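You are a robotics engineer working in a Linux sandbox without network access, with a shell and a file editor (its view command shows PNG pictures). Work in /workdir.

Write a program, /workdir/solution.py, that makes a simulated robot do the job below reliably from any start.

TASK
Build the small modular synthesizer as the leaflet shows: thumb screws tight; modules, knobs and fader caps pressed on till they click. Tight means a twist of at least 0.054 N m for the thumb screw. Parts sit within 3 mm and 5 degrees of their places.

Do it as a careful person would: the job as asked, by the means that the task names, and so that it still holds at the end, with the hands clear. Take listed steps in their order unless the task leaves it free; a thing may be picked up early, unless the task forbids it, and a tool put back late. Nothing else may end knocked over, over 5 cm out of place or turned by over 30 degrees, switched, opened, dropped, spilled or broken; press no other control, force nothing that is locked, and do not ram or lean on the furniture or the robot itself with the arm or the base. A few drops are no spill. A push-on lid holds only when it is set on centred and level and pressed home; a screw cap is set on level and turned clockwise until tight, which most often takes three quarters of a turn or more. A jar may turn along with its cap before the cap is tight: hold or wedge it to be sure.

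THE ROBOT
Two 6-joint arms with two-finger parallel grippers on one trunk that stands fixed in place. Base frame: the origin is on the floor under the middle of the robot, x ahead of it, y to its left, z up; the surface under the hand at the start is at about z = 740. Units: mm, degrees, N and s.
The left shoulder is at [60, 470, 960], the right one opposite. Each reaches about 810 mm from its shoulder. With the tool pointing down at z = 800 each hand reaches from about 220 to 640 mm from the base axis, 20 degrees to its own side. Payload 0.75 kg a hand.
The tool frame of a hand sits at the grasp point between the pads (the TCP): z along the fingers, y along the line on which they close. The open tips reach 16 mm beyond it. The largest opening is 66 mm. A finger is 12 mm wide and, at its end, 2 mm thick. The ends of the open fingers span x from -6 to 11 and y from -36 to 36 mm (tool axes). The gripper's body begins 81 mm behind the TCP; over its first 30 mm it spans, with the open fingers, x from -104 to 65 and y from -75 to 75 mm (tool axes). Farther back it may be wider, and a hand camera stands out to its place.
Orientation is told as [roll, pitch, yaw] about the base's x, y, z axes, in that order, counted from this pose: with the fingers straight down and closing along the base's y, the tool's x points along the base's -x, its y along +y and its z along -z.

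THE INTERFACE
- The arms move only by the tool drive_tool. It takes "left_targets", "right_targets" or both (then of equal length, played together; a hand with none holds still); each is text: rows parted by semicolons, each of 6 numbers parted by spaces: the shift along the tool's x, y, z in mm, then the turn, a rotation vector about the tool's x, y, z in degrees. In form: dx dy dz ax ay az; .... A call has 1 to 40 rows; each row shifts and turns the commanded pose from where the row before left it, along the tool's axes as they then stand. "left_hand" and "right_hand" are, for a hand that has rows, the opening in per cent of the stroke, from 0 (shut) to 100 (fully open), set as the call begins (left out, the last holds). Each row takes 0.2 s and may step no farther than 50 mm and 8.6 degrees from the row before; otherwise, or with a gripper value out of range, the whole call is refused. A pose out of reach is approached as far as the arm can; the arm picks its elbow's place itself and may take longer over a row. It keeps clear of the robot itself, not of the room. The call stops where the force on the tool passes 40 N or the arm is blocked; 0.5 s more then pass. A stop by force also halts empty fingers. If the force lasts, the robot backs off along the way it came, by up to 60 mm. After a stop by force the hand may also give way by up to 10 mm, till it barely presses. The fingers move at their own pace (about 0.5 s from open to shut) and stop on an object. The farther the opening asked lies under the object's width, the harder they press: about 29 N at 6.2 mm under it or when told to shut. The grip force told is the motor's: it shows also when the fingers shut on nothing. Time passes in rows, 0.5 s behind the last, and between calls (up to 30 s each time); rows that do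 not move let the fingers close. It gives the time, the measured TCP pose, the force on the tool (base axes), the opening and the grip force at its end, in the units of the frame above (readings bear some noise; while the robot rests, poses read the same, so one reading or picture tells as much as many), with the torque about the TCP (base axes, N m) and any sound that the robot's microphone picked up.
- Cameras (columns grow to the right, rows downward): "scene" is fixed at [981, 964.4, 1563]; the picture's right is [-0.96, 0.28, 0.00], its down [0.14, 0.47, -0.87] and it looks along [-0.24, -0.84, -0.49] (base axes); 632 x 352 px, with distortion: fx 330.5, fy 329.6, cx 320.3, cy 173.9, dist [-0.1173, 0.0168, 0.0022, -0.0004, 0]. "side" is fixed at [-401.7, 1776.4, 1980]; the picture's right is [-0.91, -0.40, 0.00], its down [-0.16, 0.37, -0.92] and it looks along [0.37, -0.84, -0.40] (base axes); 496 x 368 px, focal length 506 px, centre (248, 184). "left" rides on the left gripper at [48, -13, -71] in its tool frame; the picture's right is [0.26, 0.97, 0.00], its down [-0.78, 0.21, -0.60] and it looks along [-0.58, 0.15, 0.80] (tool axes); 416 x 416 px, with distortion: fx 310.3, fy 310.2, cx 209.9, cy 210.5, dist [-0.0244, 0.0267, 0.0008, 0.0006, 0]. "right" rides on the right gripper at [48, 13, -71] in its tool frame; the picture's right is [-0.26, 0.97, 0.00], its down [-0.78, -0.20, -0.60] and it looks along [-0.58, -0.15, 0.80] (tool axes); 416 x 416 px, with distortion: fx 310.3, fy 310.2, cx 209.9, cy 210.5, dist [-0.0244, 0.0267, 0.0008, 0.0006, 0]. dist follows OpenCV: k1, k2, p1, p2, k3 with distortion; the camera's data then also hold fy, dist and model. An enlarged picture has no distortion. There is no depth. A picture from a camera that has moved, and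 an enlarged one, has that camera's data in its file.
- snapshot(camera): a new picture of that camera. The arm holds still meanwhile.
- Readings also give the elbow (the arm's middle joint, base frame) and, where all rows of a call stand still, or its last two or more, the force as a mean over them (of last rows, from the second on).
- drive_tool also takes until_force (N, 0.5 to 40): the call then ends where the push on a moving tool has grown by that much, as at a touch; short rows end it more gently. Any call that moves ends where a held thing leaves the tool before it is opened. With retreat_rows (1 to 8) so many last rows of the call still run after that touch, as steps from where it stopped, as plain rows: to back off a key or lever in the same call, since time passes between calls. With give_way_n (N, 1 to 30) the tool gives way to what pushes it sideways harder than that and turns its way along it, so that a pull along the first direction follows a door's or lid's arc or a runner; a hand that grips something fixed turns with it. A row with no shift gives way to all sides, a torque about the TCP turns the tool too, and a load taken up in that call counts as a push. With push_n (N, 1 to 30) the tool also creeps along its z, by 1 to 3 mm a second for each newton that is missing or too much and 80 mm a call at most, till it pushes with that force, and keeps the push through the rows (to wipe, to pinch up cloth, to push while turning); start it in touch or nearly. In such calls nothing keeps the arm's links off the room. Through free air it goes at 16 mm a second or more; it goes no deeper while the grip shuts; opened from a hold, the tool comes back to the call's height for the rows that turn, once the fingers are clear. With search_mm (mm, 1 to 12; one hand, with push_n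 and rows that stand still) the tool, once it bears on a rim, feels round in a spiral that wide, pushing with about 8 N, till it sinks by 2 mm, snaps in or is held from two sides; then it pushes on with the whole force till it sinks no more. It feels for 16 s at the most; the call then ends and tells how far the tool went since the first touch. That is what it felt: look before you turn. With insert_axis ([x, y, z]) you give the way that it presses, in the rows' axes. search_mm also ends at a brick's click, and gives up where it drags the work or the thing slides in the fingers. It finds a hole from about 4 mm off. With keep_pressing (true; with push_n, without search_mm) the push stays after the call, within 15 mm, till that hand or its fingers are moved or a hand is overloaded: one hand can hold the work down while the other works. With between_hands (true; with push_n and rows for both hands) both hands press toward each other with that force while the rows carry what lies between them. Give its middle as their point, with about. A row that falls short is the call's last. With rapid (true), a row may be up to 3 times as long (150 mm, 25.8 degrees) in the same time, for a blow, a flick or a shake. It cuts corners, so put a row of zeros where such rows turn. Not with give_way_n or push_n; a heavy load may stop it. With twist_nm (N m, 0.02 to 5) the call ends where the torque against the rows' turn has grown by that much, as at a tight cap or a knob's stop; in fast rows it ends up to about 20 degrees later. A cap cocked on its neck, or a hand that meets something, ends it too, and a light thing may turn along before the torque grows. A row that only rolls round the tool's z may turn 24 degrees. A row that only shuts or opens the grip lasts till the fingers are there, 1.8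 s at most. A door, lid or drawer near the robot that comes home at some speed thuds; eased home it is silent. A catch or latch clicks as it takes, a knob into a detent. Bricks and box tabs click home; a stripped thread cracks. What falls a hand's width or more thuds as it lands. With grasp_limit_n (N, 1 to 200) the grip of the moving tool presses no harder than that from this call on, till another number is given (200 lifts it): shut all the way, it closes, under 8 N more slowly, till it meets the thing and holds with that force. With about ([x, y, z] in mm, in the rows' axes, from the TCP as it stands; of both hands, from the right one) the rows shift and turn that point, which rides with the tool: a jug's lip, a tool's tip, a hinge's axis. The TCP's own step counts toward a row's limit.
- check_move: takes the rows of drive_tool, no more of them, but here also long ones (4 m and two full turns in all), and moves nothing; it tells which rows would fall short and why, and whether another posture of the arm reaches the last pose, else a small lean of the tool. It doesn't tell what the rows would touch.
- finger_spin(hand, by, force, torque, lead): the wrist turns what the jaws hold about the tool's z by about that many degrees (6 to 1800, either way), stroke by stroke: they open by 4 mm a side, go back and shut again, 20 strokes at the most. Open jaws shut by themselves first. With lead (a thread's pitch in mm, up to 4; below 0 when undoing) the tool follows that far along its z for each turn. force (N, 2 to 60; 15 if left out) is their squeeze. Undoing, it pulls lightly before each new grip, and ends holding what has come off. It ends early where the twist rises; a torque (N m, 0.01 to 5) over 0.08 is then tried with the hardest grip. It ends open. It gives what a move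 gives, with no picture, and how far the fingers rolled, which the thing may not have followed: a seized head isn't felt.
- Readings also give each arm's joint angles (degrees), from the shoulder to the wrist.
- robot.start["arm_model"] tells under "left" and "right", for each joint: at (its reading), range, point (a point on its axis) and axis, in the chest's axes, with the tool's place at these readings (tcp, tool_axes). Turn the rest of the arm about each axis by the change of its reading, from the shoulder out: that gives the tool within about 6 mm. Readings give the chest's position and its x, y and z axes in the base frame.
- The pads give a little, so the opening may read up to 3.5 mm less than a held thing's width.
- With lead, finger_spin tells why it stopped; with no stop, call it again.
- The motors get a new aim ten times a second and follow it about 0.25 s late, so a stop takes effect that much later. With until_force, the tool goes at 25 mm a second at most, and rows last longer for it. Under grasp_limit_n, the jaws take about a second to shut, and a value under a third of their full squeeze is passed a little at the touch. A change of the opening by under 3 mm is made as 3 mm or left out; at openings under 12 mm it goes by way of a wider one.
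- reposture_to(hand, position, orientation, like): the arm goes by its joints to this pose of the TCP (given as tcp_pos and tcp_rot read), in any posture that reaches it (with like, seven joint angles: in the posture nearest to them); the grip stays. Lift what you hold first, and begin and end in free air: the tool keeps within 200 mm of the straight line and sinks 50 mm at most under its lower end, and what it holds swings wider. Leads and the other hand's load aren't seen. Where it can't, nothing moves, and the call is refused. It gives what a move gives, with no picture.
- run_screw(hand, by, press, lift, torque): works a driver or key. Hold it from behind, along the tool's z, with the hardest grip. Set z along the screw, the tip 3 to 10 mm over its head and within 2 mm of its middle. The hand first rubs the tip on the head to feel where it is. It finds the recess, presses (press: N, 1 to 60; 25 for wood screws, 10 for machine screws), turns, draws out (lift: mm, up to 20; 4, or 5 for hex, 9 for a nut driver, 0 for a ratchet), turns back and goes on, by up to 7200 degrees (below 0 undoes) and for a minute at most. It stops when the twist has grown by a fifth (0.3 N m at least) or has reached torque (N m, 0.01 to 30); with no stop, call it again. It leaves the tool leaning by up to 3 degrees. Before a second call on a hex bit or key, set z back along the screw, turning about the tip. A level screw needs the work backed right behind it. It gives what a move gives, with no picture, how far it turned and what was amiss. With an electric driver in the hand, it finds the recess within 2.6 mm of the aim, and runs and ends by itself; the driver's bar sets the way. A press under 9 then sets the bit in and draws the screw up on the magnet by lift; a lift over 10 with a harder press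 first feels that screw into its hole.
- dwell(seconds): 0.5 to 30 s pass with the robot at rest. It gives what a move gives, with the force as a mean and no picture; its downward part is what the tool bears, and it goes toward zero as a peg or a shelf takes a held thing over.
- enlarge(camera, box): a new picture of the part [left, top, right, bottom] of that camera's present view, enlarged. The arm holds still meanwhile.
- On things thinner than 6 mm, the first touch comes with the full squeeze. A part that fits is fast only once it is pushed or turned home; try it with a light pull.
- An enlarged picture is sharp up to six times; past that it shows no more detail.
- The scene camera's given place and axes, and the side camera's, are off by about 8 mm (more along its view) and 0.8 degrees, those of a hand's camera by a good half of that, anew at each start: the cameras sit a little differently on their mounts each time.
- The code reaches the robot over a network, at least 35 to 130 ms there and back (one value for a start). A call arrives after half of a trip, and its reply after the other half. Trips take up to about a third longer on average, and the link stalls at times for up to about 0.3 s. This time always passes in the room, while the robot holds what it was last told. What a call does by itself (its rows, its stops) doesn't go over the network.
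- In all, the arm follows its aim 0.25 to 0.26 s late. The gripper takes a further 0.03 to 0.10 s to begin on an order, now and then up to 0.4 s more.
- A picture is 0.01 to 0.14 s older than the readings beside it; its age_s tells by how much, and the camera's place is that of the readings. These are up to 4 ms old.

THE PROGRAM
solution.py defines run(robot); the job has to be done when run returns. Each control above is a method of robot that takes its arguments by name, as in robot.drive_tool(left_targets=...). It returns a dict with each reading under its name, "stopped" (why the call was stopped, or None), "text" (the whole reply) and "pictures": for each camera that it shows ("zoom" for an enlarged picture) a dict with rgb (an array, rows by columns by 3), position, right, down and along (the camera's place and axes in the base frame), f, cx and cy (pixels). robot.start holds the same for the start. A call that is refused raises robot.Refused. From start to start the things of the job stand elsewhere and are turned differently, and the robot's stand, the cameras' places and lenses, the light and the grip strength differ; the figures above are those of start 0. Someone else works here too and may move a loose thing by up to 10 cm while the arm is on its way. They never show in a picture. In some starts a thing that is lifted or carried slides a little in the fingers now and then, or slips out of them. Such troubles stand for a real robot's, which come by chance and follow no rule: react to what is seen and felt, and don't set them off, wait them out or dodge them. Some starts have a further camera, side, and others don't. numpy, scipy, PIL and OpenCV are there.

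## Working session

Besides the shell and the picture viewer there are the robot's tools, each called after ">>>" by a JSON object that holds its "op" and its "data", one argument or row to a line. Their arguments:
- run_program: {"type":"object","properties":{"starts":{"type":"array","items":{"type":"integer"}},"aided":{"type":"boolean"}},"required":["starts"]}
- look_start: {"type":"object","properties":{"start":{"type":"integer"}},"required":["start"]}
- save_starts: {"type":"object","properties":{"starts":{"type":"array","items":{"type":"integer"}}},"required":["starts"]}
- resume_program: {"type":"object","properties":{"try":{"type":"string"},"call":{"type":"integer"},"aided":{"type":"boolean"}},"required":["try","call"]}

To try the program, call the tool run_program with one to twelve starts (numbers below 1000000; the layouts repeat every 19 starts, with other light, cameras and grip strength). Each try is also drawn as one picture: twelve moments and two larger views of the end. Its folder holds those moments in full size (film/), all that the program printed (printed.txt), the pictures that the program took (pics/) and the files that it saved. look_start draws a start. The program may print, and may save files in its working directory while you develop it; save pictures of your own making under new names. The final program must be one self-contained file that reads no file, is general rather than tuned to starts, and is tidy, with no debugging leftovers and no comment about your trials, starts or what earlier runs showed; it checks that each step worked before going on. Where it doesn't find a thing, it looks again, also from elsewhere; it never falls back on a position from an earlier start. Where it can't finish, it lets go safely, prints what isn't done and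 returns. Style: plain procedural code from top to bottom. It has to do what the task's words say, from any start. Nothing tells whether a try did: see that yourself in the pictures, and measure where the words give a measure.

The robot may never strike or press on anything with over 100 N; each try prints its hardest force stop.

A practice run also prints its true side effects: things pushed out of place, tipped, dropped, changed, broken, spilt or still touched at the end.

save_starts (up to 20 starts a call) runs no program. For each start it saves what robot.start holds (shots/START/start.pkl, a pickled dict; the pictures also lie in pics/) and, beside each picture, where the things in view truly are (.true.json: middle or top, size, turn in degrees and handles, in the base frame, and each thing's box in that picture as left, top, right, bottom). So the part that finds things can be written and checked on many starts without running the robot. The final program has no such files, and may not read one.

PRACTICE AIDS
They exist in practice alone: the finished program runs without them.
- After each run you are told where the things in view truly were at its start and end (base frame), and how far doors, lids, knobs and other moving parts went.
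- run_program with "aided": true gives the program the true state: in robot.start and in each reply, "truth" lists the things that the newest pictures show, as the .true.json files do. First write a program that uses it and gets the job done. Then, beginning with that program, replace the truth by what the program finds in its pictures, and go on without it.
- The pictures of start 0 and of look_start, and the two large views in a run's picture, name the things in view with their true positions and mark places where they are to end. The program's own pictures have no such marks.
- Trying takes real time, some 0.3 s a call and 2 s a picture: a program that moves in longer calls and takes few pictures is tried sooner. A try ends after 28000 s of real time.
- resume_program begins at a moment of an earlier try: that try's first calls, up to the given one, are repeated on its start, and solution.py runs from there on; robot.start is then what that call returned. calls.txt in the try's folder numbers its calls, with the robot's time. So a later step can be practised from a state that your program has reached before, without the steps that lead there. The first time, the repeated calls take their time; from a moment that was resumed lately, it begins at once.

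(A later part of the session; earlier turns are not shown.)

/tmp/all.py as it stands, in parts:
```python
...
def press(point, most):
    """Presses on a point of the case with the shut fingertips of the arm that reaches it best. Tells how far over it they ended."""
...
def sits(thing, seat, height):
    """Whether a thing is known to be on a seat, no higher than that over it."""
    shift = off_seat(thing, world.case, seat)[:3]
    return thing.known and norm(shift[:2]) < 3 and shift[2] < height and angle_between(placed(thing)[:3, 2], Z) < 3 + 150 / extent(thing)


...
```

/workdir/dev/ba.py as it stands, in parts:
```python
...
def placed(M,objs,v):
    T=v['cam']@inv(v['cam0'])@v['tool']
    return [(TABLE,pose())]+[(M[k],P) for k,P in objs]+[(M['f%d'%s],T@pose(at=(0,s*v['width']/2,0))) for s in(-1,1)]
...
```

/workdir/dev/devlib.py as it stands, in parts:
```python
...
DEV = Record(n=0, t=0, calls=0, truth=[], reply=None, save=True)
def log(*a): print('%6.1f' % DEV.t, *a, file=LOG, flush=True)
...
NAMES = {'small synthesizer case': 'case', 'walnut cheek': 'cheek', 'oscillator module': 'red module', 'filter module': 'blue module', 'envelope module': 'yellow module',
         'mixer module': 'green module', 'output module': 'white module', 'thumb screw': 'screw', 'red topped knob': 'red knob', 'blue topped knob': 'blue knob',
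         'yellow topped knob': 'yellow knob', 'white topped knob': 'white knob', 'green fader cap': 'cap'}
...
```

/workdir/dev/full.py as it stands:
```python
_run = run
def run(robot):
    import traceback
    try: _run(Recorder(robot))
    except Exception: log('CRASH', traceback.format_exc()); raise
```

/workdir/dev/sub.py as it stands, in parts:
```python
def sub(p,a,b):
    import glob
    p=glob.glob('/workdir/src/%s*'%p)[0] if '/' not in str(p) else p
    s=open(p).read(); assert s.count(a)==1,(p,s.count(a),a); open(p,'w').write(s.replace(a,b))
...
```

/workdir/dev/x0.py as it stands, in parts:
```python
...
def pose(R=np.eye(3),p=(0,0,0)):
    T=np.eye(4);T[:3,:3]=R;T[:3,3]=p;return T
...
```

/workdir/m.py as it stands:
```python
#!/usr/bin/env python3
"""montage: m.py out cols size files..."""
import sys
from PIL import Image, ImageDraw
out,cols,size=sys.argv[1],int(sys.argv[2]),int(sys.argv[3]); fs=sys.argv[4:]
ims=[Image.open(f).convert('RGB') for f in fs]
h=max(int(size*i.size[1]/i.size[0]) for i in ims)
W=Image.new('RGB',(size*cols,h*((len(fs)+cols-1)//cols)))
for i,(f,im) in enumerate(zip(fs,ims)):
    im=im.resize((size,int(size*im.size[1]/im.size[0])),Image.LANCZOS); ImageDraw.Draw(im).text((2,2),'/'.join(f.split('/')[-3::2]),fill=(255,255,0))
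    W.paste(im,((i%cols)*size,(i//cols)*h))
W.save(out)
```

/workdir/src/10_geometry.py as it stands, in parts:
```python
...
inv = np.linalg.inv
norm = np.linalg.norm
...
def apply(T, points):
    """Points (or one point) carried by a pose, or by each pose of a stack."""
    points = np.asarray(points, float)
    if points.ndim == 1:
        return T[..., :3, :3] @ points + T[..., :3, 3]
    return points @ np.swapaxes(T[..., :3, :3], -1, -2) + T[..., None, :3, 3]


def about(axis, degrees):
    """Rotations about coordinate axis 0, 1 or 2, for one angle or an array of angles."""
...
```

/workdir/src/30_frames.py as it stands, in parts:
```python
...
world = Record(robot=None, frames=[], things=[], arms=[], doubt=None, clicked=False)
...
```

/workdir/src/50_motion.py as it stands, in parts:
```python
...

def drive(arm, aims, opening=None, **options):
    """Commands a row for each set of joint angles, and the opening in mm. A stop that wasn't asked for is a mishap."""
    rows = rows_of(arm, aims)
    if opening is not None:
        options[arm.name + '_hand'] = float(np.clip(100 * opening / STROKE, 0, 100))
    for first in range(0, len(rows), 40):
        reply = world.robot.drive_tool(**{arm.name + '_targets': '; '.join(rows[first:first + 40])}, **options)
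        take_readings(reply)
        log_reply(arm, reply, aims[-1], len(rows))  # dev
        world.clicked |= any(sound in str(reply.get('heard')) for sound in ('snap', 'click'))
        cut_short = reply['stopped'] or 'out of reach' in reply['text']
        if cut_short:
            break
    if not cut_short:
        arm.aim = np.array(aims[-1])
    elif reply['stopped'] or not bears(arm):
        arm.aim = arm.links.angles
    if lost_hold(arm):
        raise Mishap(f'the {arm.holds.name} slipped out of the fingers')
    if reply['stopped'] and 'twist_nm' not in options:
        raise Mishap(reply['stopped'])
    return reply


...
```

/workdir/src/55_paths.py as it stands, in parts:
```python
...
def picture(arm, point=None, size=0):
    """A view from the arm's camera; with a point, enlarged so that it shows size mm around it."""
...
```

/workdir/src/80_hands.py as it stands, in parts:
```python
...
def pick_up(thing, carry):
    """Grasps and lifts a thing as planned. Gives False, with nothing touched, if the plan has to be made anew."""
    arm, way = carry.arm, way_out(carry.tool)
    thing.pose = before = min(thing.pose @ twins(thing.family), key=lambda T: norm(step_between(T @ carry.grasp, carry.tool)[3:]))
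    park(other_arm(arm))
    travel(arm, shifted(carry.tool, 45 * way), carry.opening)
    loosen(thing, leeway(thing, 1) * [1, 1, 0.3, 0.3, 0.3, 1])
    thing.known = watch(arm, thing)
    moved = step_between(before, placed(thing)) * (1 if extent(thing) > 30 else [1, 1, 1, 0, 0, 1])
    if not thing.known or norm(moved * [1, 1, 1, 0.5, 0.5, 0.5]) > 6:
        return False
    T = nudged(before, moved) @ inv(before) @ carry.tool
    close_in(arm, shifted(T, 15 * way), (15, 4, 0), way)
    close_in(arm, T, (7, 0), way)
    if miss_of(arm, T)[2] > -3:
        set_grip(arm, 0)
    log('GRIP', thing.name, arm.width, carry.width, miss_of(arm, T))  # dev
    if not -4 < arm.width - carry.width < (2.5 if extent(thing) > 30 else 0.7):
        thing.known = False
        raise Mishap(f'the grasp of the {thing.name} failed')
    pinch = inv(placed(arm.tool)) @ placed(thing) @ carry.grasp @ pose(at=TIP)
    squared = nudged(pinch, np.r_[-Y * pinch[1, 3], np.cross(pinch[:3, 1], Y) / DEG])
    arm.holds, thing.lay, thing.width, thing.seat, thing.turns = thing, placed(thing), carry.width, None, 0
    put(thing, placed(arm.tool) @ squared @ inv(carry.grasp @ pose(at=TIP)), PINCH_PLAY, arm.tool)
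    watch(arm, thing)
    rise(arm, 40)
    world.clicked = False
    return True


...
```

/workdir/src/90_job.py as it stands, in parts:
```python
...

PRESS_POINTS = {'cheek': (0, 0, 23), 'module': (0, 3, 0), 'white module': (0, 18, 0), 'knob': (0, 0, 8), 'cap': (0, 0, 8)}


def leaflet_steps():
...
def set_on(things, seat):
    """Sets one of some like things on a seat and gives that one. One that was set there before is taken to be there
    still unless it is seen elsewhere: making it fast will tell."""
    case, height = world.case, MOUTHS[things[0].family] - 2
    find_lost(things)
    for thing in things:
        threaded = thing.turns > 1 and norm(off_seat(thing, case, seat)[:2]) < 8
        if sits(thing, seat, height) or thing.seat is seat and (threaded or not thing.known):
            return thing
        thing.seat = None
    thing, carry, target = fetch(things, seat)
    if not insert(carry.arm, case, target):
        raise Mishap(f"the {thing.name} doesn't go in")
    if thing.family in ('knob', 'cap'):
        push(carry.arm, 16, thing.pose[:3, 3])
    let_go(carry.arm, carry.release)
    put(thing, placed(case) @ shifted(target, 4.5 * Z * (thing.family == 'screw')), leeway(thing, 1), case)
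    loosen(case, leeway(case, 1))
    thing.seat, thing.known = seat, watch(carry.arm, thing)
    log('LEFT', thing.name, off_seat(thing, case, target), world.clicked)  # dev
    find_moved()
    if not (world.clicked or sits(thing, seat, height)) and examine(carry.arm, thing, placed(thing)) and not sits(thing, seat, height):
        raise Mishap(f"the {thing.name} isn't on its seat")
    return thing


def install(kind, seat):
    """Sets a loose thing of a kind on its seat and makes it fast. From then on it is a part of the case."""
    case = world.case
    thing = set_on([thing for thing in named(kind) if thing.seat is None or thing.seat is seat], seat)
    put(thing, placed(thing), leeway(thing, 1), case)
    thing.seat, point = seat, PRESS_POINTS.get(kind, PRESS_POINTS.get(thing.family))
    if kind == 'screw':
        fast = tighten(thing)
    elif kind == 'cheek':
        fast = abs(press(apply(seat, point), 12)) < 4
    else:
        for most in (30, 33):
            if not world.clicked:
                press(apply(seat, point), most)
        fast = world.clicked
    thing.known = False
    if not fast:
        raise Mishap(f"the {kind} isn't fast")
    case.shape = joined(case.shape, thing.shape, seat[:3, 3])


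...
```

```bash
cd /workdir; sed -n 20,80p dev/devlib.py; ls runs/032_start110 | head -40; ls runs/032_start110/pics 2>/dev/null | wc -l; ls runs/035_start146/pics 2>/dev/null | wc -l; df -h . | tail -1
```

```text
class Recorder:
    def __init__(s, robot):
        s.robot, s.start, s.Refused, s.f = robot, robot.start, robot.Refused, open('calls.pkl', 'wb'); pickle.dump(robot.start, s.f)
    def __getattr__(s, name):
        def call(**kw):
            r = getattr(s.robot, name)(**kw); DEV.calls += 1
            pics = {k: {**p, 'rgb': cv2.imencode('.png', p['rgb'])[1]} for k, p in (r.get('pictures') or {}).items()}
            pickle.dump((name, kw, {**r, 'pictures': pics}), s.f); s.f.flush()
            if r.get('truth'): DEV.truth = r['truth']
            return r
        return call


NAMES = {'small synthesizer case': 'case', 'walnut cheek': 'cheek', 'oscillator module': 'red module', 'filter module': 'blue module', 'envelope module': 'yellow module',
         'mixer module': 'green module', 'output module': 'white module', 'thumb screw': 'screw', 'red topped knob': 'red knob', 'blue topped knob': 'blue knob',
         'yellow topped knob': 'yellow knob', 'white topped knob': 'white knob', 'green fader cap': 'cap'}
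def load_calls(path):
    f = open(path + '/calls.pkl', 'rb'); start = pickle.load(f); calls = []
    while True:
        try: name, kw, r = pickle.load(f)
        except Exception: break
        calls.append((name, kw, r))
    return start, calls
def decoded(p): return {**p, 'rgb': cv2.imdecode(p['rgb'], 1)}
def true_pose(t):
    kind = NAMES.get(t['name'], {'module holder': 'holder', 'knob board': 'board'}.get(t['name']))
    if kind is None or t['tilt'] > 1: return kind, None
    dz = {'case': -22, 'holder': -17, 'module': 3, 'screw': 6.5, 'board': -10.5}.get(kind.split()[-1], 0)
    return kind, pose(about(2, t['yaw']), np.add(t['centre'], dz * Z))
def sheet(ims, path, cols=3):
    ims = ims + [ims[0] * 0] * (-len(ims) % cols)
    cv2.imwrite(path, np.vstack([np.hstack(ims[i:i + cols]) for i in range(0, len(ims), cols)]))
def wire(im, view, thing, T, colour, text=''):
    z = im.shape[1] / view.size[0]
    for c in thing.shape['corners'][:4 if thing.family in ('module', 'case', 'board') else 3]:
        u = (project(view, apply(T, c)) + .5) * z - .5
        for a, b in BLOCK_EDGES: cv2.line(im, tuple(np.clip(u[a] * 8, -1e6, 1e6).astype(int)), tuple(np.clip(u[b] * 8, -1e6, 1e6).astype(int)), colour, 1, cv2.LINE_AA, 3)
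    cv2.putText(im, text, tuple(np.clip(project(view, T[:3, 3]) * z + 10, -1e4, 1e4).astype(int)), 0, .5, (255, 255, 255), 1, cv2.LINE_AA)
def colour_stats(v, stats, but=()):
    likeness(v); sc = scene_of(known_things(but)); px = grid(np.arange(0, v.size[0], 2), np.arange(0, v.size[1], 2)); _, first, facing = rendered(v, sc, px)
    paint = sc['paint'][first]; seen = colours_at(v.rgb, px)
    for k, n in enumerate(PAINTS):
        for up in (0, 1):
            m = cv2.erode(np.uint8((paint == k) & ((facing[..., 2] > .7) == up)), np.ones((3, 3))) > 0
            if m.sum() > 8: stats.setdefault((n, up), []).append(np.median(np.log(seen[m] + 12) - v.tint, 0))
def show_stats(stats):
    for (n, up), a in sorted(stats.items()):
        a = np.array(a); g = a - np.log(np.add(PAINT[n], 12)); l = g.mean(1); c = g - l[:, None]
        print('%-7s' % n, 'top ' if up else 'side', '%3d' % len(a), (np.exp(np.median(a, 0)) - 12).round(0), 'light', np.percentile(l, [3, 50, 97]), 'chroma', np.median(c, 0), 'sd', c.std(0))
def log_view(view, text=''):
    DEV.n += 1
    log('view', DEV.n, text, ' '.join('%s:%.2f' % (t.name.replace(' ', '_'), t.support) for t in known_things() if t.support is not None))
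    if DEV.save: cv2.imwrite('v%03d.jpg' % DEV.n, draw(view, '%d %s' % (DEV.n, text)))
def log_fits(thing, all_clues, fits):
    log('fits', thing.name, ' | '.join('s%.2f a%.2f %s tilt %.0f hz %.0f hx %.0f' % (f.support, f.area, f.pose[:3, 3].round(0), angle_between(f.pose[:3, 2], Z), heading(f.pose[:3, 2]), heading(f.pose[:3, 0])) for f in fits[:1] + [g for g in fits if norm(step_between(g.pose, fits[0].pose)[:5]) > 25 or thing.family == 'module' and norm(step_between(g.pose, fits[0].pose)) > 25][:1]))
    if DEV.save:
        saved = belief(); ims = []; put(thing, fits[0].pose, 0)
        for c in all_clues: fit(c.view, [thing]); ims.append(draw(c.view, thing.name))
        restore(saved); thing.known = False; DEV.n += 1; cv2.imwrite('f%03d.jpg' % DEV.n, np.hstack(ims[-2:]))
def log_plan(thing, ends, cost, checks):
    log('plan', where(thing), 'cost %.1f checks %d' % (cost, checks), ' > '.join('%s %s lean %.0f/%.0f op %.0f' % (e.arm.name[0], e.target[:3, 3].round(), angle_between(e.tool[:3, 2], -Z), np.arcsin(e.tool[2, 1]) / DEG, e.opening - e.width) for e in ends))
calls.txt
cp_s1.pkl
cp_s10.pkl
cp_s11.pkl
cp_s12.pkl
cp_s13.pkl
cp_s14.pkl
cp_s15.pkl
cp_s16.pkl
cp_s17.pkl
cp_s18.pkl
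cp_s19.pkl
cp_s2.pkl
cp_s20.pkl
cp_s3.pkl
cp_s4.pkl
cp_s5.pkl
cp_s6.pkl
cp_s7.pkl
cp_s8.pkl
cp_s9.pkl
cp_survey.pkl
f001.jpg
f012.jpg
f015.jpg
f018.jpg
f021.jpg
f024.jpg
f027.jpg
f036.jpg
f041.jpg
f046.jpg
f049.jpg
f052.jpg
f055.jpg
f058.jpg
f061.jpg
f064.jpg
f067.jpg
f070.jpg
0
0
/dev/vda        252G  7.2G   74G   9% /
```

```bash
cd /workdir; cat > solution.py <<'EOF'
def run(robot):
    robot.drive_tool(right_targets='0 0 0 0 0 0; 0 0 0 0 0 0', right_hand=100)
    robot.drive_tool(right_targets='0 0 -30 0 0 0; 0 0 0 0 0 0')
    robot.snapshot(camera='right')
    robot.drive_tool(right_targets='0 0 0 0 0 20; ' * 8 + '0 0 0 0 0 0')
    robot.snapshot(camera='right')
    robot.drive_tool(right_targets='0 0 -30 0 0 0; 30 0 0 0 0 0; 30 0 0 0 0 0; 0 0 0 0 -8 0; 0 0 0 0 -8 0; 0 0 0 0 -8 0; 0 0 0 0 0 0')
    for k in range(2):
        r = robot.snapshot(camera='right')
        for t in r['truth']:
            if 'module' in t['name'] or 'screw' in t['name']:
                print(t)
        p = r['pictures']['right']
        import numpy as np
        d = np.array([313, -173, 780]) - p['position']
        u = p['cx'] + p['f'] * (d @ p['right']) / (d @ p['along']); v = p['cy'] + p['f'] * (d @ p['down']) / (d @ p['along'])
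        u, v = int(np.clip(u, 75, 340)), int(np.clip(v, 75, 340))
        robot.enlarge(camera='right', box=[u - 75, v - 75, u + 75, v + 75])
        robot.drive_tool(right_targets='40 0 20 0 -8 0; 0 0 0 0 -8 0; 0 0 0 0 0 0')
EOF
```

```text
(no output)
```

>>> {"op": "resume_program", "data": {
  "try": "035_start146",
  "call": 1230,
  "aided": true
}}

```text
start 146: the program ran to its end; ended at 1794 s after 12 calls; force stops 0; side effects: none; picture: runs/039_start146/film.png
truly, at the start (base frame, mm): small synthesizer case middle [419.0, -81.0, 762.0], turned -90.0 degrees; walnut cheek middle [488.0, -355.0, 772.0], turned 0.0 degrees; walnut cheek middle [635.0, -302.0, 763.0], turned -178.0 degrees; oscillator module middle [376.0, 241.0, 773.0], turned 9.0 degrees; filter module middle [507.0, 262.0, 773.0], turned 9.0 degrees; envelope module middle [630.0, 339.0, 759.0], turned -142.0 degrees; mixer module middle [308.0, 230.0, 773.0], turned 9.0 degrees; output module middle [444.0, 252.0, 773.0], turned 9.0 degrees; thumb screw middle [455.0, -363.0, 755.0], turned 80.0 degrees; thumb screw middle [454.0, -285.0, 755.0], turned 68.0 degrees; thumb screw middle [404.0, -360.0, 755.0], turned -168.0 degrees; thumb screw middle [425.0, -391.0, 763.0], turned -90.0 degrees; thumb screw middle [406.0, -430.0, 756.0], turned -8.0 degrees; red topped knob middle [315.0, -330.0, 757.0], turned -90.0 degrees; red topped knob middle [370.0, -380.0, 757.0], turned -90.0 degrees; blue topped knob middle [365.0, -482.0, 748.0], turned 166.0 degrees
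truly, at the end (base frame, mm): small synthesizer case middle [352.0, -105.0, 762.0], turned -74.0 degrees; walnut cheek middle [392.0, -240.0, 771.0], turned -73.0 degrees; walnut cheek middle [313.0, 30.0, 771.0], turned -74.0 degrees; oscillator module middle [324.0, -11.0, 783.0], turned -73.0 degrees; filter module middle [340.0, -63.0, 783.0], turned -73.0 degrees; envelope module middle [353.0, -110.0, 783.0], turned -73.0 degrees; mixer module middle [367.0, -157.0, 784.0], turned -74.0 degrees; output module middle [381.0, -204.0, 783.0], turned -74.0 degrees; thumb screw middle [299.0, -126.0, 788.0], turned 98.0 degrees; thumb screw middle [285.0, -79.0, 788.0], turned -81.0 degrees; thumb screw middle [313.0, -173.0, 789.0], turned 147.0 degrees; thumb screw middle [270.0, -28.0, 788.0], turned -39.0 degrees; red topped knob middle [308.0, -343.0, 757.0], turned -88.0 degrees; red topped knob middle [364.0, -391.0, 757.0], turned -88.0 degrees; blue topped knob middle [365.0, -482.0, 748.0], turned 166.0 degrees; blue topped knob middle [362.0, -291.0, 757.0], turned -89.0 degrees
': [60.0, 128.0, 42.0], 'yaw': -73.0, 'tilt': 0, 'foot_top_z': [762.0, 804.0]}
{'name': 'filter module', 'centre': [340.0, -63.0, 783.0], 'size': [46.0, 128.0, 42.0], 'yaw': -73.0, 'tilt': 0, 'foot_top_z': [762.0, 804.0]}
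{'name': 'envelope module', 'centre': [353.0, -110.0, 783.0], 'size': [50.0, 128.0, 42.0], 'yaw': -73.0, 'tilt': 0, 'foot_top_z': [762.0, 804.0]}
{'name': 'mixer module', 'centre': [367.0, -157.0, 784.0], 'size': [46.0, 128.0, 42.0], 'yaw': -74.0, 'tilt': 2, 'foot_top_z': [762.0, 806.0]}
{'name': 'output module', 'centre': [381.0, -204.0, 783.0], 'size': [50.0, 128.0, 42.0], 'yaw': -74.0, 'tilt': 0, 'foot_top_z': [762.0, 804.0]}
{'name': 'thumb screw', 'centre': [299.0, -126.0, 788.0], 'size': [14.0, 14.0, 24.0], 'yaw': 98.0, 'tilt': 0, 'foot_top_z': [776.0, 800.0]}
{'name': 'thumb screw', 'centre': [285.0, -79.0, 788.0], 'size': [14.0, 14.0, 24.0], 'yaw': -81.0, 'tilt': 0, 'foot_top_z': [776.0, 800.0]}
{'name': 'thumb screw', 'centre': [313.0, -173.0, 789.0], 'size': [14.0, 14.0, 24.0], 'yaw': 147.0, 'tilt': 0, 'foot_top_z': [777.0, 801.0]}
{'name': 'thumb screw', 'centre': [270.0, -28.0, 788.0], 'size': [14.0, 14.0, 24.0], 'yaw': -39.0, 'tilt': 0, 'foot_top_z': [776.0, 800.0]}
{'name': 'oscillator module', 'centre': [324.0, -11.0, 783.0], 'size': [60.0, 128.0, 42.0], 'yaw': -73.0, 'tilt': 0, 'foot_top_z': [762.0, 804.0]}
{'name': 'filter module', 'centre': [340.0, -63.0, 783.0], 'size': [46.0, 128.0, 42.0], 'yaw': -73.0, 'tilt': 0, 'foot_top_z': [762.0, 804.0]}
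{'name': 'envelope module', 'centre': [353.0, -110.0, 783.0], 'size': [50.0, 128.0, 42.0], 'yaw': -73.0, 'tilt': 0, 'foot_top_z': [762.0, 804.0]}
{'name': 'mixer module', 'centre': [367.0, -157.0, 784.0], 'size': [46.0, 128.0, 42.0], 'yaw': -74.0, 'tilt': 2, 'foot_top_z': [762.0, 806.0]}
{'name': 'output module', 'centre': [381.0, -204.0, 783.0], 'size': [50.0, 128.0, 42.0], 'yaw': -74.0, 'tilt': 0, 'foot_top_z': [762.0, 804.0]}
{'name': 'thumb screw', 'centre': [299.0, -126.0, 788.0], 'size': [14.0, 14.0, 24.0], 'yaw': 98.0, 'tilt': 0, 'foot_top_z': [776.0, 800.0]}
{'name': 'thumb screw', 'centre': [285.0, -79.0, 788.0], 'size': [14.0, 14.0, 24.0], 'yaw': -81.0, 'tilt': 0, 'foot_top_z': [776.0, 800.0]}
{'name': 'thumb screw', 'centre': [313.0, -173.0, 789.0], 'size': [14.0, 14.0, 24.0], 'yaw': 147.0, 'tilt': 0, 'foot_top_z': [777.0, 801.0]}
{'name': 'thumb screw', 'centre': [270.0, -28.0, 788.0], 'size': [14.0, 14.0, 24.0], 'yaw': -39.0, 'tilt': 0, 'foot_top_z': [776.0, 800.0]}
```

```bash
cd /workdir; cp final_035.py solution.py; ls runs/039_start146/pics | wc -l; python3 m.py /tmp/a.png 3 560 $(ls runs/039_start146/pics/*.png | sort -V | tail -6)
```

```text
12
```

View /tmp/a.png

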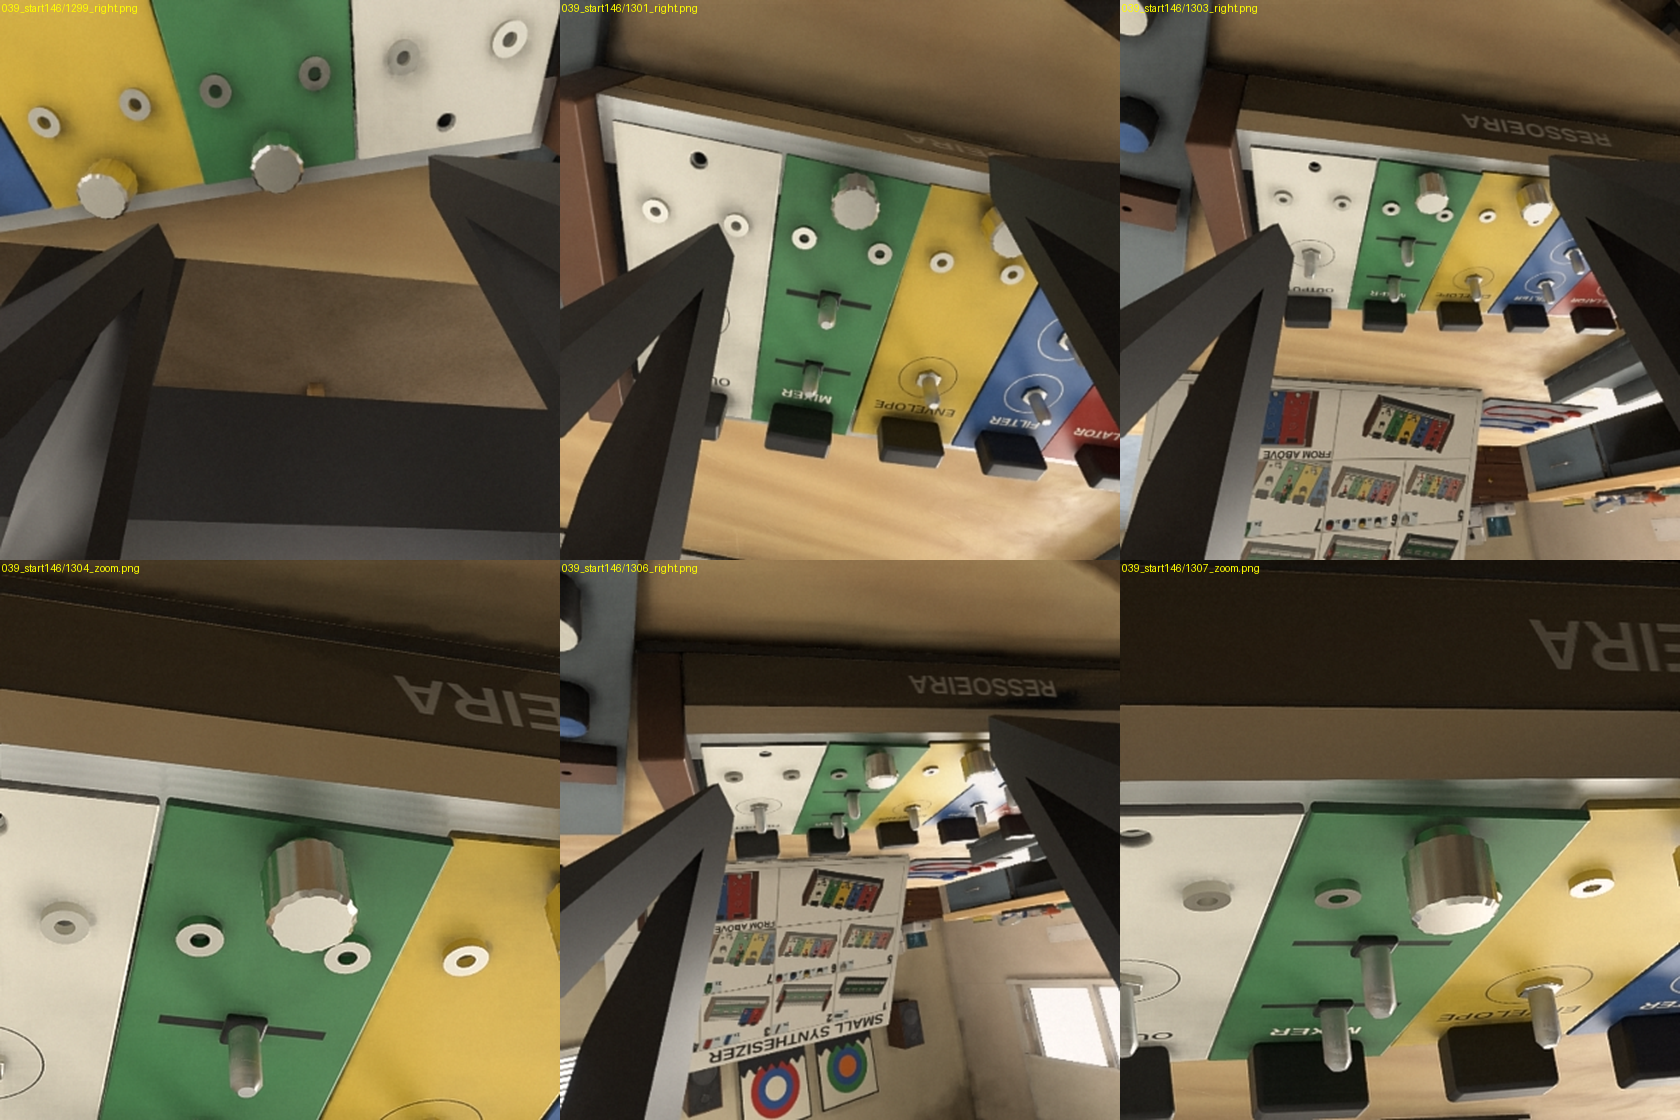

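```bash
cd /workdir; grep -n "clicked\|world.robot\.\|robot\.\(snap\|dwell\|enl\)" src/*.py | cut -c1-150; grep -n "def new_thing" -A8 src/*.py; cat dev/sub.py; cat build.py; sed -n 1,6p dev/devlib.py; grep -n "def log_watch" -A10 dev/devlib.py
```

```text
src/30_frames.py:5:world = Record(robot=None, frames=[], things=[], arms=[], doubt=None, clicked=False)
src/50_motion.py:65:    take_readings(robot.dwell(seconds=0.5))
src/50_motion.py:85:        reply = world.robot.drive_tool(**{arm.name + '_targets': '; '.join(rows[first:first + 40])}, **options)
src/50_motion.py:88:        world.clicked |= any(sound in str(reply.get('heard')) for sound in ('snap', 'click'))
src/55_paths.py:129:        return view_of(arm, world.robot.enlarge(camera=arm.name, box=frame)['pictures']['zoom'])
src/55_paths.py:130:    return view_of(arm, world.robot.snapshot(camera=arm.name)['pictures'][arm.name])
src/80_hands.py:64:    world.clicked = False
src/80_hands.py:120:    if world.clicked or not -6.5 < off_seat(thing, parent, seat)[2] < inside:
src/80_hands.py:121:        return world.clicked
src/80_hands.py:184:        if world.clicked or arm.force[2] > most or norm(arm.force) > most + 3:
src/80_hands.py:218:    log('PRESSED', world.clicked, arm.name, miss_of(arm, T), arm.force)  # dev
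src/90_job.py:78:    log('LEFT', thing.name, off_seat(thing, case, target), world.clicked)  # dev
src/90_job.py:80:    if not (world.clicked or sits(thing, seat, height)) and examine(carry.arm, thing, placed(thing)) and not sits(thing, seat, height
src/90_job.py:97:            if not world.clicked:
src/90_job.py:99:        fast = world.clicked
src/90_job.py:140:    except (Mishap, world.robot.Refused) as trouble:
src/30_frames.py:17:def new_thing(kind):
src/30_frames.py-18-    thing = new_frame(kind, None, pose(), 0, family=kind.split()[-1], shape=SHAPES[kind], known=False,
src/30_frames.py-19-                      support=None, missed=False, seat=None, turns=0)
src/30_frames.py-20-    world.things.append(thing)
src/30_frames.py-21-    return thing
src/30_frames.py-22-
src/30_frames.py-23-
src/30_frames.py-24-def loosen(frame, doubt):
src/30_frames.py-25-    """Adds to the doubt of a frame's shift and turn. A held thing turns about the fingers' pads."""
def sub(p,a,b):
    import glob
    p=glob.glob('/workdir/src/%s*'%p)[0] if '/' not in str(p) else p
    s=open(p).read(); assert s.count(a)==1,(p,s.count(a),a); open(p,'w').write(s.replace(a,b))
def redef(p,name,text):
    import glob,re
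    p=glob.glob('/workdir/src/%s*'%p)[0]; s=open(p).read(); a=s.index('def %s('%name); b=s.find('\n\n\n',a)
    open(p,'w').write(s[:a]+text.strip('\n')+(s[b:] if b>0 else '\n'))
#!/usr/bin/env python3
"""build.py [experiment.py | final]: writes solution.py"""
import glob,sys
src=''.join(open(f).read() for f in sorted(glob.glob('/workdir/src/*.py')))
if sys.argv[1:]==['final']: src=''.join(l for l in src.splitlines(True) if not l.rstrip().endswith('# dev')).rstrip()+'\n'
else: src+=open('/workdir/dev/devlib.py').read()+''.join(open(f).read() for f in sys.argv[1:])
open('/workdir/solution.py','w').write(src); compile(src,'solution.py','exec'); print(len(src.splitlines()),'lines')
# ---------------------------------------------------------------- dev only
import pickle, time, os
np.set_printoptions(precision=2, suppress=True, linewidth=220)
LOG = open(os.environ.get('DEVLOG', 'log.txt'), 'a')
DEV = Record(n=0, t=0, calls=0, truth=[], reply=None, save=True)
def log(*a): print('%6.1f' % DEV.t, *a, file=LOG, flush=True)
96:def log_watch(arm, thing, view):
97-    log_view(view, 'watch'); H = inv(placed(arm.tool)) @ placed(thing); log('      ', where(thing), 'in tool', H[:3, 3] - TIP, H[:3, 2])
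98-def recorded_views(run, tag, first=0, last=9999):
99-    """All pictures of a run as frozen views, with the calibration of a checkpoint: (call, time, view)"""
100-    start, calls = load_calls('/workdir/runs/' + run); from_checkpoint('/workdir/runs/%s/cp_%s.pkl' % (run, tag), None); out = []; t = 0
101-    for k, (name, kw, r) in enumerate(calls[:last]):
102-        if 'left_tcp_pos' in r and name != 'snapshot' and name != 'enlarge': take_readings(r); t = r['time']
103-        elif k >= first: out.append((k, t, frozen(view_of(getattr(world, kw['camera']), decoded(list(r['pictures'].values())[0])))))
104-    return out
```

```bash
cd /workdir; python3 - <<'EOF'
exec(open('dev/sub.py').read())
sub('30',"clicked=False)","clicks=0)")
sub('30',"seat=None, turns=0)","seat=None, turns=0, presses=0)")
sub('50','''def drive(arm, aims,''','''def listen(reply):
    """Counts the catches that are heard to take, less those heard to let go again. Any reply may tell of them."""
    heard = str(reply.get('heard'))
    world.clicks += heard.count('snap') + heard.count('click') - heard.count('pop')
    return reply


def clicked():
    """Whether the part last picked up has clicked home."""
    return world.clicks > 0


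def drive(arm, aims,''')
sub('50',"reply = world.robot.drive_tool(**{arm.name + '_targets': '; '.join(rows[first:first + 40])}, **options)","reply = listen(world.robot.drive_tool(**{arm.name + '_targets': '; '.join(rows[first:first + 40])}, **options))")
sub('50',"        world.clicked |= any(sound in str(reply.get('heard')) for sound in ('snap', 'click'))\n","")
sub('55',"world.robot.enlarge(camera=arm.name, box=frame)[","listen(world.robot.enlarge(camera=arm.name, box=frame))[")
sub('55',"world.robot.snapshot(camera=arm.name)[","listen(world.robot.snapshot(camera=arm.name))[")
sub('80',"    world.clicked = False\n","    world.clicks = thing.turns = thing.presses = 0\n")
sub('80',"thing.width, thing.seat, thing.turns = thing, placed(thing), carry.width, None, 0","thing.width, thing.seat = thing, placed(thing), carry.width, None")
import glob
for p in glob.glob('src/[89]0*'):
    s=open(p).read(); open(p,'w').write(s.replace('world.clicked','clicked()'))
sub('90',"'cap': (0, 0, 8)}\n","'cap': (0, 0, 8)}\nMODULE_SKEW = pose(about(2, 0.5), (0.3, 0, 0))  # keeps a module's long front end from coming down on its neighbour's edge\n")
sub('90','''    still unless it is seen elsewhere: making it fast will tell."""''','''    still unless it is seen elsewhere: making it fast will tell. One that was pressed in vain is lifted and set on anew."""''')
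sub('90',"if sits(thing, seat, height) or thing.seat is seat","if sits(thing, seat, height) and thing.presses < 4 or thing.seat is seat")
sub('90',"    if not insert(carry.arm, case, target):","    if not insert(carry.arm, case, target @ MODULE_SKEW if thing.family == 'module' else target):")
sub('90',"                press(apply(seat, point), most)\n","                press(apply(seat, point), most)\n                thing.presses += 1\n")
EOF
diff -r src_035 src | grep '^[<>]' | cut -c1-170 | grep '^>' ; cat > dev/ride.py <<'EOF'
_insert, _install, _steps, GOOD = insert, install, leaflet_steps, MODULE_SKEW
DEV.tried = set()
def leaflet_steps(): return _steps()[:7]
def insert(arm, parent, seat):
    name = arm.holds.name
    if name.endswith('module') and name != 'red module' and name not in DEV.tried:
        DEV.tried.add(name); seat = seat @ inv(GOOD) @ pose(about(2, -0.9), (-0.5, 0, 0))
    return _insert(arm, parent, seat)
def tilts(tag):
    log('TRUTH', tag, world.clicks, [(NAMES[t['name']][:3], t['centre'][2], t['tilt'], t['foot_top_z'][1]) for t in DEV.truth if t['name'].endswith('module') and t['centre'][2] > 780])
def install(kind, seat):
    try: _install(kind, seat)
    finally:
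        if kind.endswith('module'):
            for arm in world.arms:
                if norm((placed(arm.tool) - placed(world.case) @ seat)[:2, 3]) < 90: picture(arm); tilts(kind)
def finish(steps): log('END', [k for k, _ in steps])
EOF
cat dev/full.py >> dev/ride.py; python3 build.py dev/ride.py
```

```text
> world = Record(robot=None, frames=[], things=[], arms=[], doubt=None, clicks=0)
>                       support=None, missed=False, seat=None, turns=0, presses=0)
> def listen(reply):
>     """Counts the catches that are heard to take, less those heard to let go again. Any reply may tell of them."""
>     heard = str(reply.get('heard'))
>     world.clicks += heard.count('snap') + heard.count('click') - heard.count('pop')
>     return reply
> 
> 
> def clicked():
>     """Whether the part last picked up has clicked home."""
>     return world.clicks > 0
> 
> 
>         reply = listen(world.robot.drive_tool(**{arm.name + '_targets': '; '.join(rows[first:first + 40])}, **options))
>         return view_of(arm, listen(world.robot.enlarge(camera=arm.name, box=frame))['pictures']['zoom'])
>     return view_of(arm, listen(world.robot.snapshot(camera=arm.name))['pictures'][arm.name])
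>     arm.holds, thing.lay, thing.width, thing.seat = thing, placed(thing), carry.width, None
>     world.clicks = thing.turns = thing.presses = 0
>     if clicked() or not -6.5 < off_seat(thing, parent, seat)[2] < inside:
>         return clicked()
>         if clicked() or arm.force[2] > most or norm(arm.force) > most + 3:
>     log('PRESSED', clicked(), arm.name, miss_of(arm, T), arm.force)  # dev
> MODULE_SKEW = pose(about(2, 0.5), (0.3, 0, 0))  # keeps a module's long front end from coming down on its neighbour's edge
>     still unless it is seen elsewhere: making it fast will tell. One that was pressed in vain is lifted and set on anew."""
>         if sits(thing, seat, height) and thing.presses < 4 or thing.seat is seat and (threaded or not thing.known):
>     if not insert(carry.arm, case, target @ MODULE_SKEW if thing.family == 'module' else target):
>     log('LEFT', thing.name, off_seat(thing, case, target), clicked())  # dev
>     if not (clicked() or sits(thing, seat, height)) and examine(carry.arm, thing, placed(thing)) and not sits(thing, seat, height):
>             if not clicked():
>                 thing.presses += 1
>         fast = clicked()
2268 lines
```

>>> {"op": "run_program", "data": {
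  "starts": [133,134,136,140,141,146],
  "aided": true
}}

```text
start 133: the program ran to its end; ended at 774 s after 601 calls; force stops 0; side effects: none; picture: runs/040_start133/film.png
truly, at the start (base frame, mm): small synthesizer case middle [456.0, 41.0, 762.0], turned -92.0 degrees; walnut cheek middle [438.0, -255.0, 772.0], turned 0.0 degrees; walnut cheek middle [498.0, -255.0, 772.0], turned 0.0 degrees; oscillator module middle [329.0, 330.0, 773.0], turned 0.0 degrees; filter module middle [462.0, 330.0, 773.0], turned 0.0 degrees; envelope module middle [526.0, 330.0, 773.0], turned 0.0 degrees; mixer module middle [260.0, 330.0, 773.0], turned 0.0 degrees; output module middle [398.0, 330.0, 773.0], turned 0.0 degrees; thumb screw middle [408.0, -211.0, 755.0], turned 62.0 degrees; thumb screw middle [352.0, -325.0, 755.0], turned 138.0 degrees; thumb screw middle [375.0, -255.0, 763.0], turned -90.0 degrees; thumb screw middle [375.0, -291.0, 763.0], turned -90.0 degrees; thumb screw middle [406.0, -294.0, 755.0], turned 37.0 degrees; red topped knob middle [265.0, -230.0, 757.0], turned -90.0 degrees; red topped knob middle [320.0, -280.0, 757.0], turned -90.0 degrees; blue topped knob middle [339.0, -368.0, 748.0], turned 80.0 degrees
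truly, at the end (base frame, mm): small synthesizer case middle [325.0, 91.0, 762.0], turned -90.0 degrees; walnut cheek middle [324.0, -49.0, 771.0], turned 90.0 degrees; walnut cheek middle [324.0, 232.0, 771.0], turned -90.0 degrees; oscillator module middle [325.0, 189.0, 783.0], turned -90.0 degrees; filter module middle [325.0, 135.0, 783.0], turned -89.0 degrees; envelope module middle [325.0, 86.0, 783.0], turned -90.0 degrees; mixer module middle [325.0, 38.0, 783.0], turned -90.0 degrees; output module middle [325.0, -11.0, 783.0], turned -90.0 degrees; thumb screw middle [351.0, -325.0, 755.0], turned 137.0 degrees; thumb screw middle [374.0, -255.0, 763.0], turned -90.0 degrees; thumb screw middle [374.0, -291.0, 763.0], turned -90.0 degrees; thumb screw middle [405.0, -294.0, 755.0], turned 37.0 degrees; red topped knob middle [264.0, -230.0, 757.0], turned -90.0 degrees; red topped knob middle [319.0, -280.0, 757.0], turned -90.0 degrees; blue topped knob middle [339.0, -368.0, 748.0], turned 80.0 degrees; blue topped knob middle [319.0, -180.0, 757.0], turned -90.0 degrees
Mishap: the yellow module isn't on its seat

start 134: the program ran to its end; ended at 763 s after 570 calls; force stops 0; side effects: none; picture: runs/040_start134/film.png
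truly, at the start (base frame, mm): small synthesizer case middle [474.0, 35.0, 762.0], turned -78.0 degrees; walnut cheek middle [538.0, -255.0, 772.0], turned 0.0 degrees; walnut cheek middle [694.0, -315.0, 763.0], turned -9.0 degrees; oscillator module middle [429.0, 310.0, 773.0], turned 0.0 degrees; filter module middle [562.0, 310.0, 773.0], turned 0.0 degrees; envelope module middle [626.0, 310.0, 773.0], turned 0.0 degrees; mixer module middle [360.0, 310.0, 773.0], turned 0.0 degrees; output module middle [498.0, 310.0, 773.0], turned 0.0 degrees; thumb screw middle [511.0, -299.0, 756.0], turned 99.0 degrees; thumb screw middle [475.0, -219.0, 763.0], turned -90.0 degrees; thumb screw middle [475.0, -255.0, 763.0], turned -90.0 degrees; thumb screw middle [475.0, -291.0, 763.0], turned -90.0 degrees; thumb screw middle [509.0, -201.0, 756.0], turned -77.0 degrees; red topped knob middle [365.0, -230.0, 757.0], turned -90.0 degrees; red topped knob middle [443.0, -271.0, 757.0], turned -56.0 degrees; blue topped knob middle [589.0, -368.0, 748.0], turned 15.0 degrees
truly, at the end (base frame, mm): small synthesizer case middle [359.0, 68.0, 762.0], turned -89.0 degrees; walnut cheek middle [361.0, -72.0, 771.0], turned -89.0 degrees; walnut cheek middle [357.0, 209.0, 771.0], turned 91.0 degrees; oscillator module middle [358.0, 166.0, 783.0], turned -89.0 degrees; filter module middle [359.0, 112.0, 783.0], turned -89.0 degrees; envelope module middle [359.0, 63.0, 783.0], turned -89.0 degrees; mixer module middle [360.0, 15.0, 783.0], turned -89.0 degrees; output module middle [361.0, -34.0, 783.0], turned -89.0 degrees; thumb screw middle [508.0, -299.0, 755.0], turned 174.0 degrees; thumb screw middle [475.0, -219.0, 763.0], turned -90.0 degrees; thumb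 screw middle [475.0, -255.0, 763.0], turned -90.0 degrees; thumb screw middle [475.0, -291.0, 763.0], turned -90.0 degrees; thumb screw middle [506.0, -202.0, 755.0], turned -151.0 degrees; red topped knob middle [365.0, -230.0, 757.0], turned -90.0 degrees; red topped knob middle [443.0, -271.0, 757.0], turned -56.0 degrees; blue topped knob middle [439.0, -188.0, 757.0], turned -118.0 degrees

start 136: the program ran to its end; ended at 740 s after 569 calls; force stops 0; side effects: none; picture: runs/040_start136/film.png
truly, at the start (base frame, mm): small synthesizer case middle [426.0, -7.0, 762.0], turned -100.0 degrees; walnut cheek middle [488.0, -305.0, 772.0], turned 0.0 degrees; walnut cheek middle [631.0, -373.0, 763.0], turned -26.0 degrees; oscillator module middle [377.0, 292.0, 773.0], turned 7.0 degrees; filter module middle [509.0, 308.0, 773.0], turned 7.0 degrees; envelope module middle [629.0, 380.0, 761.0], turned -11.0 degrees; mixer module middle [309.0, 283.0, 773.0], turned 7.0 degrees; output module middle [446.0, 300.0, 773.0], turned 7.0 degrees; thumb screw middle [457.0, -239.0, 756.0], turned 158.0 degrees; thumb screw middle [425.0, -269.0, 763.0], turned -90.0 degrees; thumb screw middle [452.0, -315.0, 756.0], turned 55.0 degrees; thumb screw middle [457.0, -366.0, 756.0], turned 74.0 degrees; thumb screw middle [403.0, -328.0, 756.0], turned 87.0 degrees; red topped knob middle [565.0, -418.0, 748.0], turned 101.0 degrees; red topped knob middle [370.0, -330.0, 757.0], turned -90.0 degrees; blue topped knob middle [315.0, -380.0, 757.0], turned -90.0 degrees
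truly, at the end (base frame, mm): small synthesizer case middle [309.0, 37.0, 762.0], turned -90.0 degrees; walnut cheek middle [310.0, -103.0, 771.0], turned 90.0 degrees; walnut cheek middle [309.0, 178.0, 771.0], turned -90.0 degrees; oscillator module middle [309.0, 135.0, 783.0], turned -90.0 degrees; filter module middle [309.0, 81.0, 783.0], turned -90.0 degrees; envelope module middle [309.0, 32.0, 783.0], turned -90.0 degrees; mixer module middle [310.0, -16.0, 783.0], turned -90.0 degrees; output module middle [310.0, -65.0, 783.0], turned -90.0 degrees; thumb screw middle [456.0, -236.0, 755.0], turned 97.0 degrees; thumb screw middle [425.0, -269.0, 763.0], turned -90.0 degrees; thumb screw middle [451.0, -313.0, 755.0], turned 109.0 degrees; knob board middle [430.0, -305.0, 750.0], turned -90.0 degrees; module holder middle [442.0, 300.0, 757.0], turned 7.0 degrees; synthesizer leaflet middle [755.0, -15.0, 873.0], turned -90.0 degrees; red plug middle [721.0, 436.0, 751.0], turned 0.0 degrees

start 140: the program ran to its end; ended at 724 s after 580 calls; force stops 0; side effects: none; picture: runs/040_start140/film.png
truly, at the start (base frame, mm): small synthesizer case middle [433.0, 38.0, 762.0], turned -81.0 degrees; walnut cheek middle [438.0, -255.0, 772.0], turned 0.0 degrees; walnut cheek middle [598.0, -295.0, 751.0], turned 0.0 degrees; oscillator module middle [337.0, 329.0, 773.0], turned 5.0 degrees; filter module middle [470.0, 340.0, 773.0], turned 5.0 degrees; envelope module middle [592.0, 367.0, 763.0], turned 155.0 degrees; mixer module middle [269.0, 324.0, 773.0], turned 5.0 degrees; output module middle [406.0, 335.0, 773.0], turned 5.0 degrees; thumb screw middle [405.0, -305.0, 755.0], turned -3.0 degrees; thumb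 screw middle [375.0, -219.0, 763.0], turned -90.0 degrees; thumb screw middle [375.0, -255.0, 763.0], turned -90.0 degrees; thumb screw middle [375.0, -291.0, 763.0], turned -90.0 degrees; yellow topped knob middle [320.0, -330.0, 757.0], turned -90.0 degrees; knob board middle [380.0, -255.0, 750.0], turned -90.0 degrees; module holder middle [403.0, 335.0, 757.0], turned 5.0 degrees; synthesizer leaflet middle [718.0, 46.0, 873.0], turned -86.0 degrees
truly, at the end (base frame, mm): small synthesizer case middle [297.0, 84.0, 762.0], turned -89.0 degrees; walnut cheek middle [297.0, -56.0, 771.0], turned -89.0 degrees; walnut cheek middle [295.0, 225.0, 771.0], turned 91.0 degrees; oscillator module middle [296.0, 182.0, 783.0], turned -89.0 degrees; filter module middle [296.0, 128.0, 783.0], turned -89.0 degrees; envelope module middle [297.0, 79.0, 783.0], turned -89.0 degrees; mixer module middle [297.0, 30.0, 783.0], turned -90.0 degrees; output module middle [297.0, -18.0, 783.0], turned -90.0 degrees; thumb screw middle [404.0, -306.0, 755.0], turned -3.0 degrees; thumb screw middle [374.0, -291.0, 763.0], turned -90.0 degrees; blue topped knob middle [244.0, -374.0, 748.0], turned 176.0 degrees; yellow topped knob middle [319.0, -330.0, 757.0], turned -90.0 degrees; knob board middle [379.0, -255.0, 750.0], turned -90.0 degrees; module holder middle [403.0, 335.0, 757.0], turned 5.0 degrees; synthesizer leaflet middle [718.0, 46.0, 873.0], turned -86.0 degrees; yellow plug middle [671.0, -416.0, 751.0], turned 0.0 degrees

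start 141: the program ran to its end; ended at 719 s after 557 calls; force stops 0; side effects: none; picture: runs/040_start141/film.png
truly, at the start (base frame, mm): small synthesizer case middle [433.0, 43.0, 762.0], turned -99.0 degrees; walnut cheek middle [438.0, -255.0, 772.0], turned 0.0 degrees; walnut cheek middle [545.0, -314.0, 769.0], turned 152.0 degrees; oscillator module middle [324.0, 329.0, 773.0], turned -7.0 degrees; filter module middle [456.0, 313.0, 773.0], turned -7.0 degrees; envelope module middle [599.0, 339.0, 759.0], turned 128.0 degrees; mixer module middle [255.0, 337.0, 773.0], turned -7.0 degrees; output module middle [392.0, 321.0, 773.0], turned -7.0 degrees; thumb screw middle [408.0, -180.0, 755.0], turned -151.0 degrees; thumb screw middle [403.0, -252.0, 755.0], turned -74.0 degrees; thumb screw middle [403.0, -289.0, 755.0], turned -105.0 degrees; thumb screw middle [350.0, -213.0, 755.0], turned -37.0 degrees; thumb screw middle [375.0, -327.0, 763.0], turned -90.0 degrees; red topped knob middle [417.0, -350.0, 757.0], turned -116.0 degrees; red topped knob middle [320.0, -280.0, 757.0], turned -90.0 degrees; blue topped knob middle [286.0, -180.0, 757.0], turned -138.0 degrees
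truly, at the end (base frame, mm): small synthesizer case middle [328.0, 88.0, 762.0], turned -98.0 degrees; walnut cheek middle [309.0, -51.0, 771.0], turned -98.0 degrees; walnut cheek middle [347.0, 227.0, 771.0], turned -98.0 degrees; oscillator module middle [341.0, 184.0, 783.0], turned -97.0 degrees; filter module middle [334.0, 131.0, 783.0], turned -98.0 degrees; envelope module middle [328.0, 83.0, 783.0], turned -97.0 degrees; mixer module middle [321.0, 34.0, 783.0], turned -98.0 degrees; output module middle [315.0, -14.0, 783.0], turned -98.0 degrees; thumb screw middle [408.0, -180.0, 755.0], turned -151.0 degrees; thumb screw middle [403.0, -252.0, 755.0], turned -74.0 degrees; thumb screw middle [403.0, -289.0, 755.0], turned -105.0 degrees; thumb screw middle [351.0, -213.0, 755.0], turned -37.0 degrees; thumb screw middle [375.0, -327.0, 763.0], turned -90.0 degrees; red topped knob middle [417.0, -350.0, 757.0], turned -116.0 degrees; red topped knob middle [320.0, -280.0, 757.0], turned -90.0 degrees; blue topped knob middle [286.0, -180.0, 757.0], turned -138.0 degrees

start 146: the program ran to its end; ended at 794 s after 580 calls; force stops 0; side effects: none; picture: runs/040_start146/film.png
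truly, at the start (base frame, mm): small synthesizer case middle [419.0, -81.0, 762.0], turned -90.0 degrees; walnut cheek middle [488.0, -355.0, 772.0], turned 0.0 degrees; walnut cheek middle [635.0, -302.0, 763.0], turned -178.0 degrees; oscillator module middle [376.0, 241.0, 773.0], turned 9.0 degrees; filter module middle [507.0, 262.0, 773.0], turned 9.0 degrees; envelope module middle [630.0, 339.0, 759.0], turned -142.0 degrees; mixer module middle [308.0, 230.0, 773.0], turned 9.0 degrees; output module middle [444.0, 252.0, 773.0], turned 9.0 degrees; thumb screw middle [455.0, -363.0, 755.0], turned 80.0 degrees; thumb screw middle [454.0, -285.0, 755.0], turned 68.0 degrees; thumb screw middle [404.0, -360.0, 755.0], turned -168.0 degrees; thumb screw middle [425.0, -391.0, 763.0], turned -90.0 degrees; thumb screw middle [406.0, -430.0, 756.0], turned -8.0 degrees; red topped knob middle [315.0, -330.0, 757.0], turned -90.0 degrees; red topped knob middle [370.0, -380.0, 757.0], turned -90.0 degrees; blue topped knob middle [365.0, -482.0, 748.0], turned 166.0 degrees
truly, at the end (base frame, mm): small synthesizer case middle [339.0, -5.0, 762.0], turned -82.0 degrees; walnut cheek middle [358.0, -144.0, 771.0], turned -82.0 degrees; walnut cheek middle [319.0, 134.0, 771.0], turned 98.0 degrees; oscillator module middle [325.0, 92.0, 783.0], turned -82.0 degrees; filter module middle [333.0, 38.0, 783.0], turned -82.0 degrees; envelope module middle [340.0, -10.0, 783.0], turned -82.0 degrees; mixer module middle [347.0, -58.0, 783.0], turned -82.0 degrees; output module middle [353.0, -107.0, 783.0], turned -82.0 degrees; red topped knob middle [312.0, -330.0, 757.0], turned -90.0 degrees; red topped knob middle [368.0, -380.0, 757.0], turned -90.0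 degrees; blue topped knob middle [365.0, -482.0, 748.0], turned 166.0 degrees; blue topped knob middle [368.0, -280.0, 757.0], turned -90.0 degrees; yellow topped knob middle [366.0, -332.0, 757.0], turned -99.0 degrees; white topped knob middle [313.0, -280.0, 757.0], turned -90.0 degrees; knob board middle [427.0, -355.0, 750.0], turned -90.0 degrees; module holder middle [441.0, 251.0, 757.0], turned 9.0 degrees
```

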